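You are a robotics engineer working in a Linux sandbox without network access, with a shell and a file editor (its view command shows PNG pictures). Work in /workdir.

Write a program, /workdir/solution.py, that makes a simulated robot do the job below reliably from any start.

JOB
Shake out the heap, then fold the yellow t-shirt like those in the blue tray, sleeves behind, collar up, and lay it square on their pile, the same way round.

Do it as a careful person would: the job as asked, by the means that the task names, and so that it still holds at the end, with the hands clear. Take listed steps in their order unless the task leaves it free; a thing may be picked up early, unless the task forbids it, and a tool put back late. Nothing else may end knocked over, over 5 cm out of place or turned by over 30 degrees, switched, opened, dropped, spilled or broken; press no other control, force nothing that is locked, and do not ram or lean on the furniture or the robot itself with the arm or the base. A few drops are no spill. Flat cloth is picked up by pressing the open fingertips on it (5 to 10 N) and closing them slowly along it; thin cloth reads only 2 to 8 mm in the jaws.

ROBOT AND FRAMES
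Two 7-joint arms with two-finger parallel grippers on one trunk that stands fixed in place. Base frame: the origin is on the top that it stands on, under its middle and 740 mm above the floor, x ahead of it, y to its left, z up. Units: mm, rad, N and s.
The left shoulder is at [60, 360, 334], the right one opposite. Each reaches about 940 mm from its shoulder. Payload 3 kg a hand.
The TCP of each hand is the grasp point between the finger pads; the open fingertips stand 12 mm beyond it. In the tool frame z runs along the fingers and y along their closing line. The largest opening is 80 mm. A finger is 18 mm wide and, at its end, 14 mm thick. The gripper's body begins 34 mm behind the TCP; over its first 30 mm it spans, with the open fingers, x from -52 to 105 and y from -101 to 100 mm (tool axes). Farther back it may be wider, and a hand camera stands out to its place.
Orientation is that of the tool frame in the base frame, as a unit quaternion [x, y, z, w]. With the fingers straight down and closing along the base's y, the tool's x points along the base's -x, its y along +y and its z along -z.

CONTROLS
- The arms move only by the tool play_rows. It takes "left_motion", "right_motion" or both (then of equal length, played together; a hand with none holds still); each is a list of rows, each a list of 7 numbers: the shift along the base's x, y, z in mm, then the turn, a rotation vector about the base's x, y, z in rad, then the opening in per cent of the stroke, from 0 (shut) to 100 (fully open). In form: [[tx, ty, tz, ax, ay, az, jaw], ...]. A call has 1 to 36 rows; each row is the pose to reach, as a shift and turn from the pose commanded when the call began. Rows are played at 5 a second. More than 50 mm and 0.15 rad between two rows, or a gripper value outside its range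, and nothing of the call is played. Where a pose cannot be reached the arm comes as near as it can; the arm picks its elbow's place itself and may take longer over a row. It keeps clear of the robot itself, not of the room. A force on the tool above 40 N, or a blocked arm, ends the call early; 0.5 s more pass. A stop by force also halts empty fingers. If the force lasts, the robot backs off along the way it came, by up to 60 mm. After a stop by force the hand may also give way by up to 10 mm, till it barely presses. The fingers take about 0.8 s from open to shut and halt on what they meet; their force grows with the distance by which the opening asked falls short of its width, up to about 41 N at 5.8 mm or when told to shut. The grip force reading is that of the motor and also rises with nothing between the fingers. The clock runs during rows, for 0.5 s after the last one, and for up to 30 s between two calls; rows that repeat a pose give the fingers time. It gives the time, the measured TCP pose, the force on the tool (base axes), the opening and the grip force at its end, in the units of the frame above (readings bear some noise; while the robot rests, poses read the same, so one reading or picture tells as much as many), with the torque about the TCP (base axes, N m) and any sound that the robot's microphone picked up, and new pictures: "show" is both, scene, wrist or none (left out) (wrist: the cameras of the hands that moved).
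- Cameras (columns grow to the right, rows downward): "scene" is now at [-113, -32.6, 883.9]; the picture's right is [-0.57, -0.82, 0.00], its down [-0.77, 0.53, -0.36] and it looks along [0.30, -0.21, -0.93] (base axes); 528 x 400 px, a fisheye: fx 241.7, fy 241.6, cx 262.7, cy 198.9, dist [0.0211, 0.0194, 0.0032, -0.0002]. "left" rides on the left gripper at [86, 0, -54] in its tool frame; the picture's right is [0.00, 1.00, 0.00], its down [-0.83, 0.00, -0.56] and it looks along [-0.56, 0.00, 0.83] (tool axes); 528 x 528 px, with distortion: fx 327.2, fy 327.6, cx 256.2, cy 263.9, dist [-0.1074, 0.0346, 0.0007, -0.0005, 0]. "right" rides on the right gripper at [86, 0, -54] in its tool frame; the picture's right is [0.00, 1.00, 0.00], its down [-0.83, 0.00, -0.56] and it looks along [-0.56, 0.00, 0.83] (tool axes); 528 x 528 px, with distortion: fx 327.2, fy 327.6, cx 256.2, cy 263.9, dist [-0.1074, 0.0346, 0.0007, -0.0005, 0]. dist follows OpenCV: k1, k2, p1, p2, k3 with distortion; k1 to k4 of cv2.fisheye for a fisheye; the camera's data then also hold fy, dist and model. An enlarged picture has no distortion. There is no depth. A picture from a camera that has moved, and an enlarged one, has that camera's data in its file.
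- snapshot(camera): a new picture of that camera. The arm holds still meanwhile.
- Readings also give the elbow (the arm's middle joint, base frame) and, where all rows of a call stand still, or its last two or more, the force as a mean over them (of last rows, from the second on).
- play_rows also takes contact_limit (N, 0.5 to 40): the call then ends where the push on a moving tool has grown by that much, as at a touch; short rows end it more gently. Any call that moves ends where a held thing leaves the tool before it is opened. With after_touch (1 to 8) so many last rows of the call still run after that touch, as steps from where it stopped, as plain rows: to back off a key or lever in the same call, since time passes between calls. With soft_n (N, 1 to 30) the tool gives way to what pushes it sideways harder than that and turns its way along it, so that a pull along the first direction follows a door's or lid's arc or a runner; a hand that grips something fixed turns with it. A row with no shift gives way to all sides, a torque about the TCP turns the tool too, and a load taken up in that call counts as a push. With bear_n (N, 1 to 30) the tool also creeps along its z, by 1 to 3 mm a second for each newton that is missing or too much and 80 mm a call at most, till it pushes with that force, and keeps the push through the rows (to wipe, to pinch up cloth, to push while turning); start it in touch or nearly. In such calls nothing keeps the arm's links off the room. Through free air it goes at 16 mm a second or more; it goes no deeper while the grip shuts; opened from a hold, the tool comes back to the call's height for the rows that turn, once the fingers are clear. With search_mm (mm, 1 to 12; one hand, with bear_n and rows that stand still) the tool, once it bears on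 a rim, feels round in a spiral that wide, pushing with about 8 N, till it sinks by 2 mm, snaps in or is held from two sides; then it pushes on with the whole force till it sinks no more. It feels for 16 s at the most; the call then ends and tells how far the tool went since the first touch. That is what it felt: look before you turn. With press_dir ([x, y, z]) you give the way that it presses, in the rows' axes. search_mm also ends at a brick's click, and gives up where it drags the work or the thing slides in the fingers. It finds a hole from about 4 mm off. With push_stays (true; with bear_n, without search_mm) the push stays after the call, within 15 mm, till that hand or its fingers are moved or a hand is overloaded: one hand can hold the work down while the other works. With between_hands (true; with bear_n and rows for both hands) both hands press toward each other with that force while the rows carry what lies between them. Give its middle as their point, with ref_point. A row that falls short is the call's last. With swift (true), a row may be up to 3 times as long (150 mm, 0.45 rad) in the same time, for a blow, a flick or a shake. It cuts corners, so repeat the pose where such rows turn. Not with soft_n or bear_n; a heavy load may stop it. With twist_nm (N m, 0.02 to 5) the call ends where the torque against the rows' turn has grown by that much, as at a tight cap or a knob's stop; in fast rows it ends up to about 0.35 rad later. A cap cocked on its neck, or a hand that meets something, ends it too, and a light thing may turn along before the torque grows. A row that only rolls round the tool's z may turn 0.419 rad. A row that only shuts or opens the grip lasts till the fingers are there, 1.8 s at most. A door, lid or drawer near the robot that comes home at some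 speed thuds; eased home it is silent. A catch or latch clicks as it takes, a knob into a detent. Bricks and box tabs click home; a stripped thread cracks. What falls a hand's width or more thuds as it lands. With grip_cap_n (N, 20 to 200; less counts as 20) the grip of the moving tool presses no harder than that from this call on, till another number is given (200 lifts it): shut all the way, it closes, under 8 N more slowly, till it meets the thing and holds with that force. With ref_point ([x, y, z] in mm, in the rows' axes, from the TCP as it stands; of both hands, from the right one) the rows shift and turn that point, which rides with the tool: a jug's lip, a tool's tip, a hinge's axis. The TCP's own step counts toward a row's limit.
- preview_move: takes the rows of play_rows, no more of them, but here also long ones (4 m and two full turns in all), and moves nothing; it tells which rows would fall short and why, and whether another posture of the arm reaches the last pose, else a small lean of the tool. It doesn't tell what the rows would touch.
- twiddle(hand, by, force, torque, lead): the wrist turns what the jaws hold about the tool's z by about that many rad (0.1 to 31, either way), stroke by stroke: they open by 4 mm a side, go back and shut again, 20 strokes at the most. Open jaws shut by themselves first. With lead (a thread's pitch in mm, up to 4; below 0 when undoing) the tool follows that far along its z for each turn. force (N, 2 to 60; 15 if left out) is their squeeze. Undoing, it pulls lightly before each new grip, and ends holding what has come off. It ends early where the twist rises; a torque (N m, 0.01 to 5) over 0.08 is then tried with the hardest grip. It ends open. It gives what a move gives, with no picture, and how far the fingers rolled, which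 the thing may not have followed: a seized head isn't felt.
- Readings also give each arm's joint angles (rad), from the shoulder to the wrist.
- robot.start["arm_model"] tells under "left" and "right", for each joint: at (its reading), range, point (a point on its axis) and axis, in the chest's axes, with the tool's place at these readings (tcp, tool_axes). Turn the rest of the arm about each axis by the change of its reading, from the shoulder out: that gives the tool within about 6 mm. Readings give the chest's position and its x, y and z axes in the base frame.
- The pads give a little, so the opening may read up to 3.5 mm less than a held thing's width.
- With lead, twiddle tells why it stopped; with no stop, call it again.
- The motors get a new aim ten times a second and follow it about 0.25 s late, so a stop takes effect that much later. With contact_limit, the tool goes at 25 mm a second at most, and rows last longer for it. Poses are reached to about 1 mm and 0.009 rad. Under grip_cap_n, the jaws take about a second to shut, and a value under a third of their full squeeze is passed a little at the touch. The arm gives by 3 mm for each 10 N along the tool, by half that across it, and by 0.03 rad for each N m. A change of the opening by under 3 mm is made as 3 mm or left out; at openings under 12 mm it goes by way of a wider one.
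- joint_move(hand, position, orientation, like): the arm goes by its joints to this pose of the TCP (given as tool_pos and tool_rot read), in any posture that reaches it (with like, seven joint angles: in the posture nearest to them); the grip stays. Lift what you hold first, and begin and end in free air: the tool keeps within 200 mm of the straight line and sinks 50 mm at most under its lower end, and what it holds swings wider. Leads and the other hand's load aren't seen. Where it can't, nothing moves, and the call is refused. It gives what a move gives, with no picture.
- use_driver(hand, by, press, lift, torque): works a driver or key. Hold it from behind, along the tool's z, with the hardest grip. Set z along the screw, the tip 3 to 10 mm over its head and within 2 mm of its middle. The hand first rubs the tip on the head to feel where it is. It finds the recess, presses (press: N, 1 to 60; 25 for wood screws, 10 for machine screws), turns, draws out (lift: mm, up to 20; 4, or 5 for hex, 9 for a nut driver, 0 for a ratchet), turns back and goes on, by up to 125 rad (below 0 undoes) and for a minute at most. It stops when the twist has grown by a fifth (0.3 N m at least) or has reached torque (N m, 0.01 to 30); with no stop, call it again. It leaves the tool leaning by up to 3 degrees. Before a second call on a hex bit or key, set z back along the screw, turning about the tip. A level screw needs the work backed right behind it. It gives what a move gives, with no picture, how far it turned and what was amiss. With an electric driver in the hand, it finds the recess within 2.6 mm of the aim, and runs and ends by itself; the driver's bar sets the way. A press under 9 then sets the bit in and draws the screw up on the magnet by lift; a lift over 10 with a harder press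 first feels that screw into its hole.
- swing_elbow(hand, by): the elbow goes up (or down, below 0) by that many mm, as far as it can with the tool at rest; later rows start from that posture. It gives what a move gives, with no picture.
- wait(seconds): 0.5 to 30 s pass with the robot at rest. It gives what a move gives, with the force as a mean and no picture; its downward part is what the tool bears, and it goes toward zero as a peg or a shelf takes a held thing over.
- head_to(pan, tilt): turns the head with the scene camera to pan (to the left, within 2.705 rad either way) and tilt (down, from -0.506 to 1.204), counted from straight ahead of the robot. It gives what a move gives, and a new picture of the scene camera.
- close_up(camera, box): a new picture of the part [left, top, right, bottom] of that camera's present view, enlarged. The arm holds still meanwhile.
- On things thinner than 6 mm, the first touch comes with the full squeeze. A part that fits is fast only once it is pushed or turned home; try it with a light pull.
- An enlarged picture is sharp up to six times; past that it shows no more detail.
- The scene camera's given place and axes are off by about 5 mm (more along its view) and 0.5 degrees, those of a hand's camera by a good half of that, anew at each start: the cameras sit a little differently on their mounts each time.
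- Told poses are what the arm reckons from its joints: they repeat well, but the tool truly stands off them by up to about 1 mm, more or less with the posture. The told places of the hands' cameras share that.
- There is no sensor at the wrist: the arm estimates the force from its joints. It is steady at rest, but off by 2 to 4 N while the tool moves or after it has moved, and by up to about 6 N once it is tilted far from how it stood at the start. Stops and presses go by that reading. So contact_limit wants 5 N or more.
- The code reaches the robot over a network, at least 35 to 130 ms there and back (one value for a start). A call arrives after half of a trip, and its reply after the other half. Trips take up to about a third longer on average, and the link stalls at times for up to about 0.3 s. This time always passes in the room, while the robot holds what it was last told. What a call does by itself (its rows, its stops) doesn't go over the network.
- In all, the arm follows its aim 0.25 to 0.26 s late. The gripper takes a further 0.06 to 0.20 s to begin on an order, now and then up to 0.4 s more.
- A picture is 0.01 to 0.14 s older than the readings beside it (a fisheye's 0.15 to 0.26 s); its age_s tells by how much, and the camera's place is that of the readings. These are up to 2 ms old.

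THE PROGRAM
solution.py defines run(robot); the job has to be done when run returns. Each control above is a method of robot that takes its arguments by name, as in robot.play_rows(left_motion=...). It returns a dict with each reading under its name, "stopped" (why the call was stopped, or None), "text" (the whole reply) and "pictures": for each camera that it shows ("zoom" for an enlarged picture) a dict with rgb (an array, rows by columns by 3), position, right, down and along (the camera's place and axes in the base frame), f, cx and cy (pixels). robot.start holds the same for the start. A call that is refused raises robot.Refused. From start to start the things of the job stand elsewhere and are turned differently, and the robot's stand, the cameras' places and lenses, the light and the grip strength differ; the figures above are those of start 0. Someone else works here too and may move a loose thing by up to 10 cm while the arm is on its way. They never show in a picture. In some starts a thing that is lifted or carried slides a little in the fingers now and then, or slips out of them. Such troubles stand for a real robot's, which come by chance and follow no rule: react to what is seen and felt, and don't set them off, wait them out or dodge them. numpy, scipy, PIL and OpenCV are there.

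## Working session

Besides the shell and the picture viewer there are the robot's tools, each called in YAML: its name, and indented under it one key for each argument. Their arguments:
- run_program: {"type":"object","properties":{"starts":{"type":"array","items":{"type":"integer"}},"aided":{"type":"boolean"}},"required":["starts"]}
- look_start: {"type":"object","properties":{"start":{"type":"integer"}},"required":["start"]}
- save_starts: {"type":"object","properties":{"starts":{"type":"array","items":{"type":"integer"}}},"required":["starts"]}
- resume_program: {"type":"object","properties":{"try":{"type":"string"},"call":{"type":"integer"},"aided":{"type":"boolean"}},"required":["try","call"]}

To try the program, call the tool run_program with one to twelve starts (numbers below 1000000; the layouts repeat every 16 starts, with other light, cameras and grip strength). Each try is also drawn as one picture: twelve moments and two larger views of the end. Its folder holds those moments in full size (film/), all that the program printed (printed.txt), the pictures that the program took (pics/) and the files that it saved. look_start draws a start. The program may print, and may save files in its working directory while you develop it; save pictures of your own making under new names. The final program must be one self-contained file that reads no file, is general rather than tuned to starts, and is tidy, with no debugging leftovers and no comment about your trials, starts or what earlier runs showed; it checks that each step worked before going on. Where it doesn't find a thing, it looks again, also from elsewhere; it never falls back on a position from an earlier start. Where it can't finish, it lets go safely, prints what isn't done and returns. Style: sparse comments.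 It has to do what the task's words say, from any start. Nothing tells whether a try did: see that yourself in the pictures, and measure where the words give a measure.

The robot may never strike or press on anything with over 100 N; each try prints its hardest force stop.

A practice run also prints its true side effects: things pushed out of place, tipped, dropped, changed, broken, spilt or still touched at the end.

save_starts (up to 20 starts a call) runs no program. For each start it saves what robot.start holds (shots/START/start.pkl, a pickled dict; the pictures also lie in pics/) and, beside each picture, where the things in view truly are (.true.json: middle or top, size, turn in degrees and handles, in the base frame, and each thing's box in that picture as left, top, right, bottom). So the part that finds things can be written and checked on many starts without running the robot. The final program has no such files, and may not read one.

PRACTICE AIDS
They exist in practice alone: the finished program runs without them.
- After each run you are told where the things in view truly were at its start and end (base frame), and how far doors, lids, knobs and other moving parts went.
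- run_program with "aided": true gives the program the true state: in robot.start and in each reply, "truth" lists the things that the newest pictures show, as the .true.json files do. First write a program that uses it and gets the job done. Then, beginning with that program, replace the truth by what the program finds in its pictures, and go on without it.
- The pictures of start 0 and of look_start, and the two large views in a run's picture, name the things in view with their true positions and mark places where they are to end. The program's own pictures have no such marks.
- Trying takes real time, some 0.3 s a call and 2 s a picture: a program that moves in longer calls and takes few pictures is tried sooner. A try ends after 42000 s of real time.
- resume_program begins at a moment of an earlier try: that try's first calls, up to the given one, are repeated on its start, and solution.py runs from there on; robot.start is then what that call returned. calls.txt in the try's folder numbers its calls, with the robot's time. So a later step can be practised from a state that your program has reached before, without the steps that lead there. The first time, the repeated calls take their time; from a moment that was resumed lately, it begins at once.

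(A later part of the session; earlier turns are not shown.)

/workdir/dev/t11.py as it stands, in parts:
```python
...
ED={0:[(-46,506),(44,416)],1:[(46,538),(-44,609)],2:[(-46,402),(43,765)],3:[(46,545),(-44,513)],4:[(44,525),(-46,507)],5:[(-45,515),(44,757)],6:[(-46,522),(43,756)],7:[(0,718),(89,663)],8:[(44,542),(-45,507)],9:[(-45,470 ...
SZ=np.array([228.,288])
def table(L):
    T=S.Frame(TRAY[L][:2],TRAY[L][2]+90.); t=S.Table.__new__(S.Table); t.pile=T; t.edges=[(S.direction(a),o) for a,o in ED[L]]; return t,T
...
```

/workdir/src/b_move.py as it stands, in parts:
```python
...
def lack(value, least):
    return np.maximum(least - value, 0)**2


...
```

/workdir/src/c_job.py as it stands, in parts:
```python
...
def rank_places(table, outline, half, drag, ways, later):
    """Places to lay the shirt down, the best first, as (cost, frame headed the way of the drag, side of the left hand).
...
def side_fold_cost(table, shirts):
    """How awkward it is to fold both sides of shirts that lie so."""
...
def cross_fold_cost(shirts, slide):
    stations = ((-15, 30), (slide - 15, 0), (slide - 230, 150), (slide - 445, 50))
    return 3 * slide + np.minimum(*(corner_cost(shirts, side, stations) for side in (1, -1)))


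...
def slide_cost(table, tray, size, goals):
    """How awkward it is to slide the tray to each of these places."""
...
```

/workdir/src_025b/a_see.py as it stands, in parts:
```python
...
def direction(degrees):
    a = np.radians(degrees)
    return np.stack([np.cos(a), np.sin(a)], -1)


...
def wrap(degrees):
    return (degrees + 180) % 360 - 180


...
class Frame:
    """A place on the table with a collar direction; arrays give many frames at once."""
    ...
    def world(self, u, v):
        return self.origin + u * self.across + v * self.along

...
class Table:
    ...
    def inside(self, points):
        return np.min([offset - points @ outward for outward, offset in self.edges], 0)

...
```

View /workdir/view/m.png

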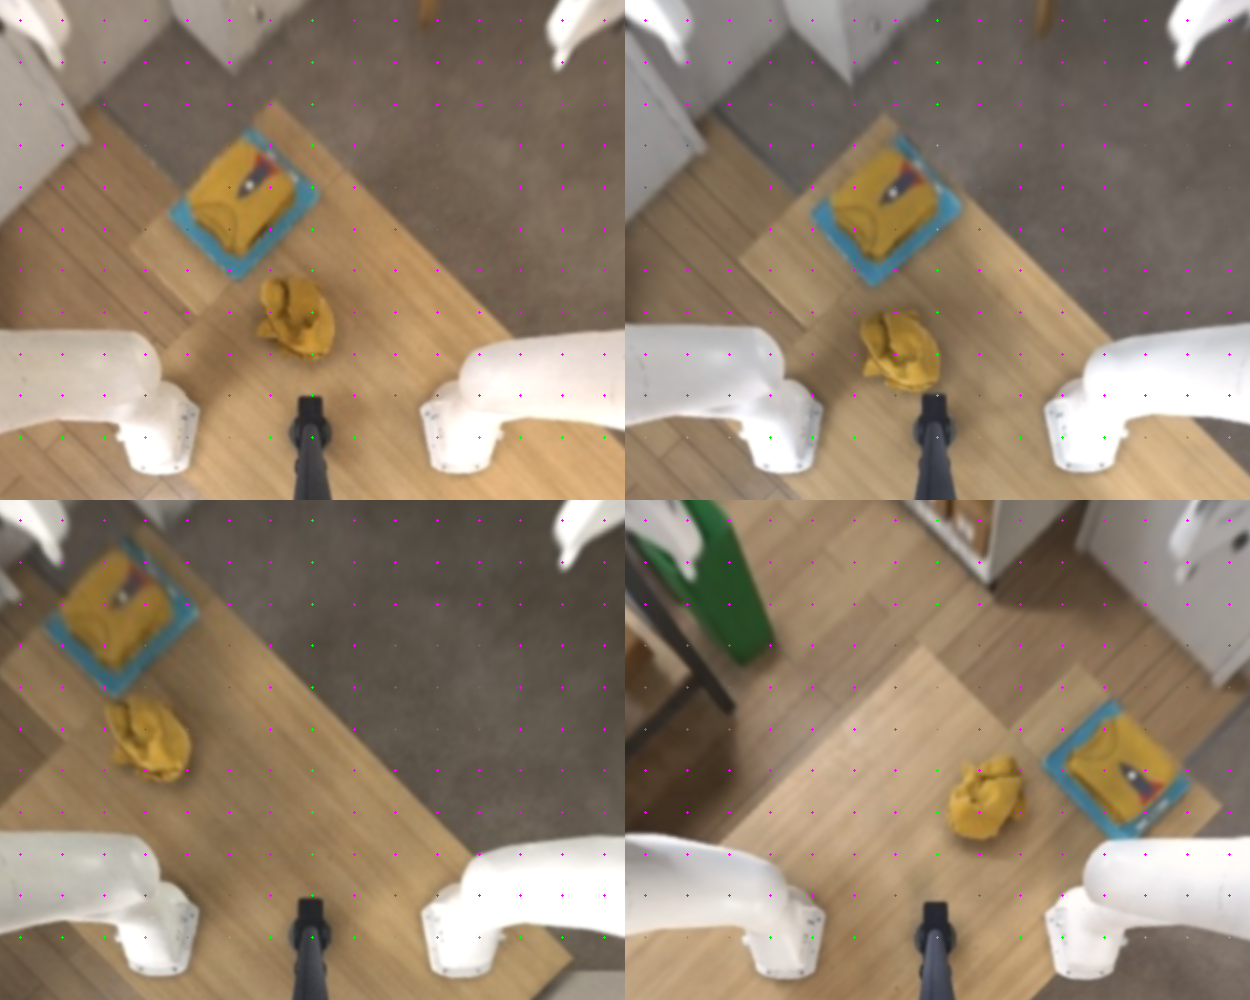

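```bash
cd /workdir; cat > dev/t13.py <<'EOF'
from t11 import *
from multiprocessing import Pool
N,A=S.direction(-46.),S.direction(44.)
def ext(L):
    t,T=table(L); far=ED[L][0][1]; seam={0:395,15:400}[L]
    t.inside=lambda p:np.minimum(far-p@N,np.maximum(seam-p@A,np.minimum(630-p@A,p@N-(far-460))))
    return t,T
def spread2(t,way,held_at=-70,half=135,n=1):
    by_hem=held_at<-213; depth=-held_at if by_hem else 426+held_at
    outline=[(s*u,held_at-v if by_hem else v-held_at,w) for s in (1,-1) for u,v,w in ((60,10,4),(130,-40,1),(250,-105,2),(205,-188,1),(170,-426,4),(160,-300,1),(0,-426,1))]
    sh=lambda f:S.Frame(f.world(0,held_at if by_hem else -held_at),f.angle+180*by_hem)
    first=lambda f,_:S.side_fold_cost(t,sh(f))+np.min([S.cross_fold_cost(sh(f),k) for k in (0,60,120)],0)
    c,f,side=S.rank_places(t,outline,half,depth+37,(way,),(first,))[0]
    return c,sh(f)
def job(a):
    L,n,al,turn=a; t,T=ext(L); G=S.Frame((n*N+al*A)[None],np.array([T.angle+turn]))
    sc=S.slide_cost(t,T,SZ,G)[0]-3*S.lack(t.inside(G.origin),90)[0]+3*S.lack(t.inside(G.origin),60)[0]
    if sc>12000: return None
    t.pile=G[0]; r=[spread2(t,w) for w in (1,-1)]
    return (L,n,al,turn,int(sc),[(int(c),f.origin.round().tolist(),int(S.wrap(f.angle))) for c,f in r])
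if __name__=='__main__':
    for L in (4,2,9):
        t,T=table(L); print(L,[(int(c),f.origin.round().tolist(),int(S.wrap(f.angle))) for c,f in [spread2(t,w) for w in (1,-1)]])
    for L in (0,15):
        far=ED[L][0][1]
        args=[(L,n,al,tn) for n in range(far-60,90,-70) for al in (-10,30,70,530,570) for tn in (-45,0,45)]
        R=[r for r in Pool(8).map(job,args) if r]
        for r in sorted(R,key=lambda r:r[4]+r[5][0][0]+r[5][1][0])[:7]: print(r)
EOF
nproc; time python3 dev/t13.py
```

```text
2
4 [(27976, [432.0, -229.0], -80), (22475, [246.0, -125.0], -140)]
2 [(31487, [492.0, -29.0], -80), (30832, [199.0, 5.0], -150)]
9 [(11775, [512.0, -69.0], -80), (12285, [355.0, 314.0], 130)]
(0, 446, 30, 0, 1964, [(12825, [440.0, -150.0], -90), (7704, [259.0, -55.0], -150)])
(0, 446, -10, 45, 5060, [(10891, [440.0, -170.0], -90), (8097, [259.0, -55.0], -150)])
(0, 446, 30, 45, 1779, [(12551, [440.0, -150.0], -90), (10113, [306.0, 205.0], 140)])
(0, 446, 70, 0, 1480, [(14797, [472.0, 289.0], 80), (9886, [306.0, 205.0], 140)])
(0, 376, 30, 0, 1881, [(14444, [440.0, -150.0], -90), (11378, [306.0, 205.0], 140)])
(0, 446, 70, 45, 1742, [(14797, [472.0, 289.0], 80), (11798, [306.0, 205.0], 140)])
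(0, 306, -10, 0, 11033, [(14638, [440.0, -150.0], -90), (7297, [259.0, -55.0], -150)])
(15, 398, 30, 0, 1685, [(24683, [420.0, -130.0], -90), (15269, [239.0, -35.0], -150)])
(15, 398, -10, 0, 9659, [(23130, [420.0, -130.0], -90), (13777, [239.0, -35.0], -150)])
(15, 328, -10, 0, 10148, [(23836, [420.0, -130.0], -90), (14588, [239.0, -35.0], -150)])
(15, 328, 30, 0, 1496, [(26121, [420.0, -130.0], -90), (21148, [286.0, 245.0], 140)])
(15, 398, 30, 45, 8441, [(24215, [420.0, -130.0], -90), (17445, [239.0, -35.0], -150)])
(15, 398, 70, 0, 1493, [(29770, [472.0, -109.0], -80), (18995, [239.0, -35.0], -150)])
(15, 398, 30, -45, 7454, [(26442, [535.0, 261.0], 60), (16717, [239.0, -35.0], -150)])
real	0m16.183s
user	0m29.311s
sys	0m1.556s
```

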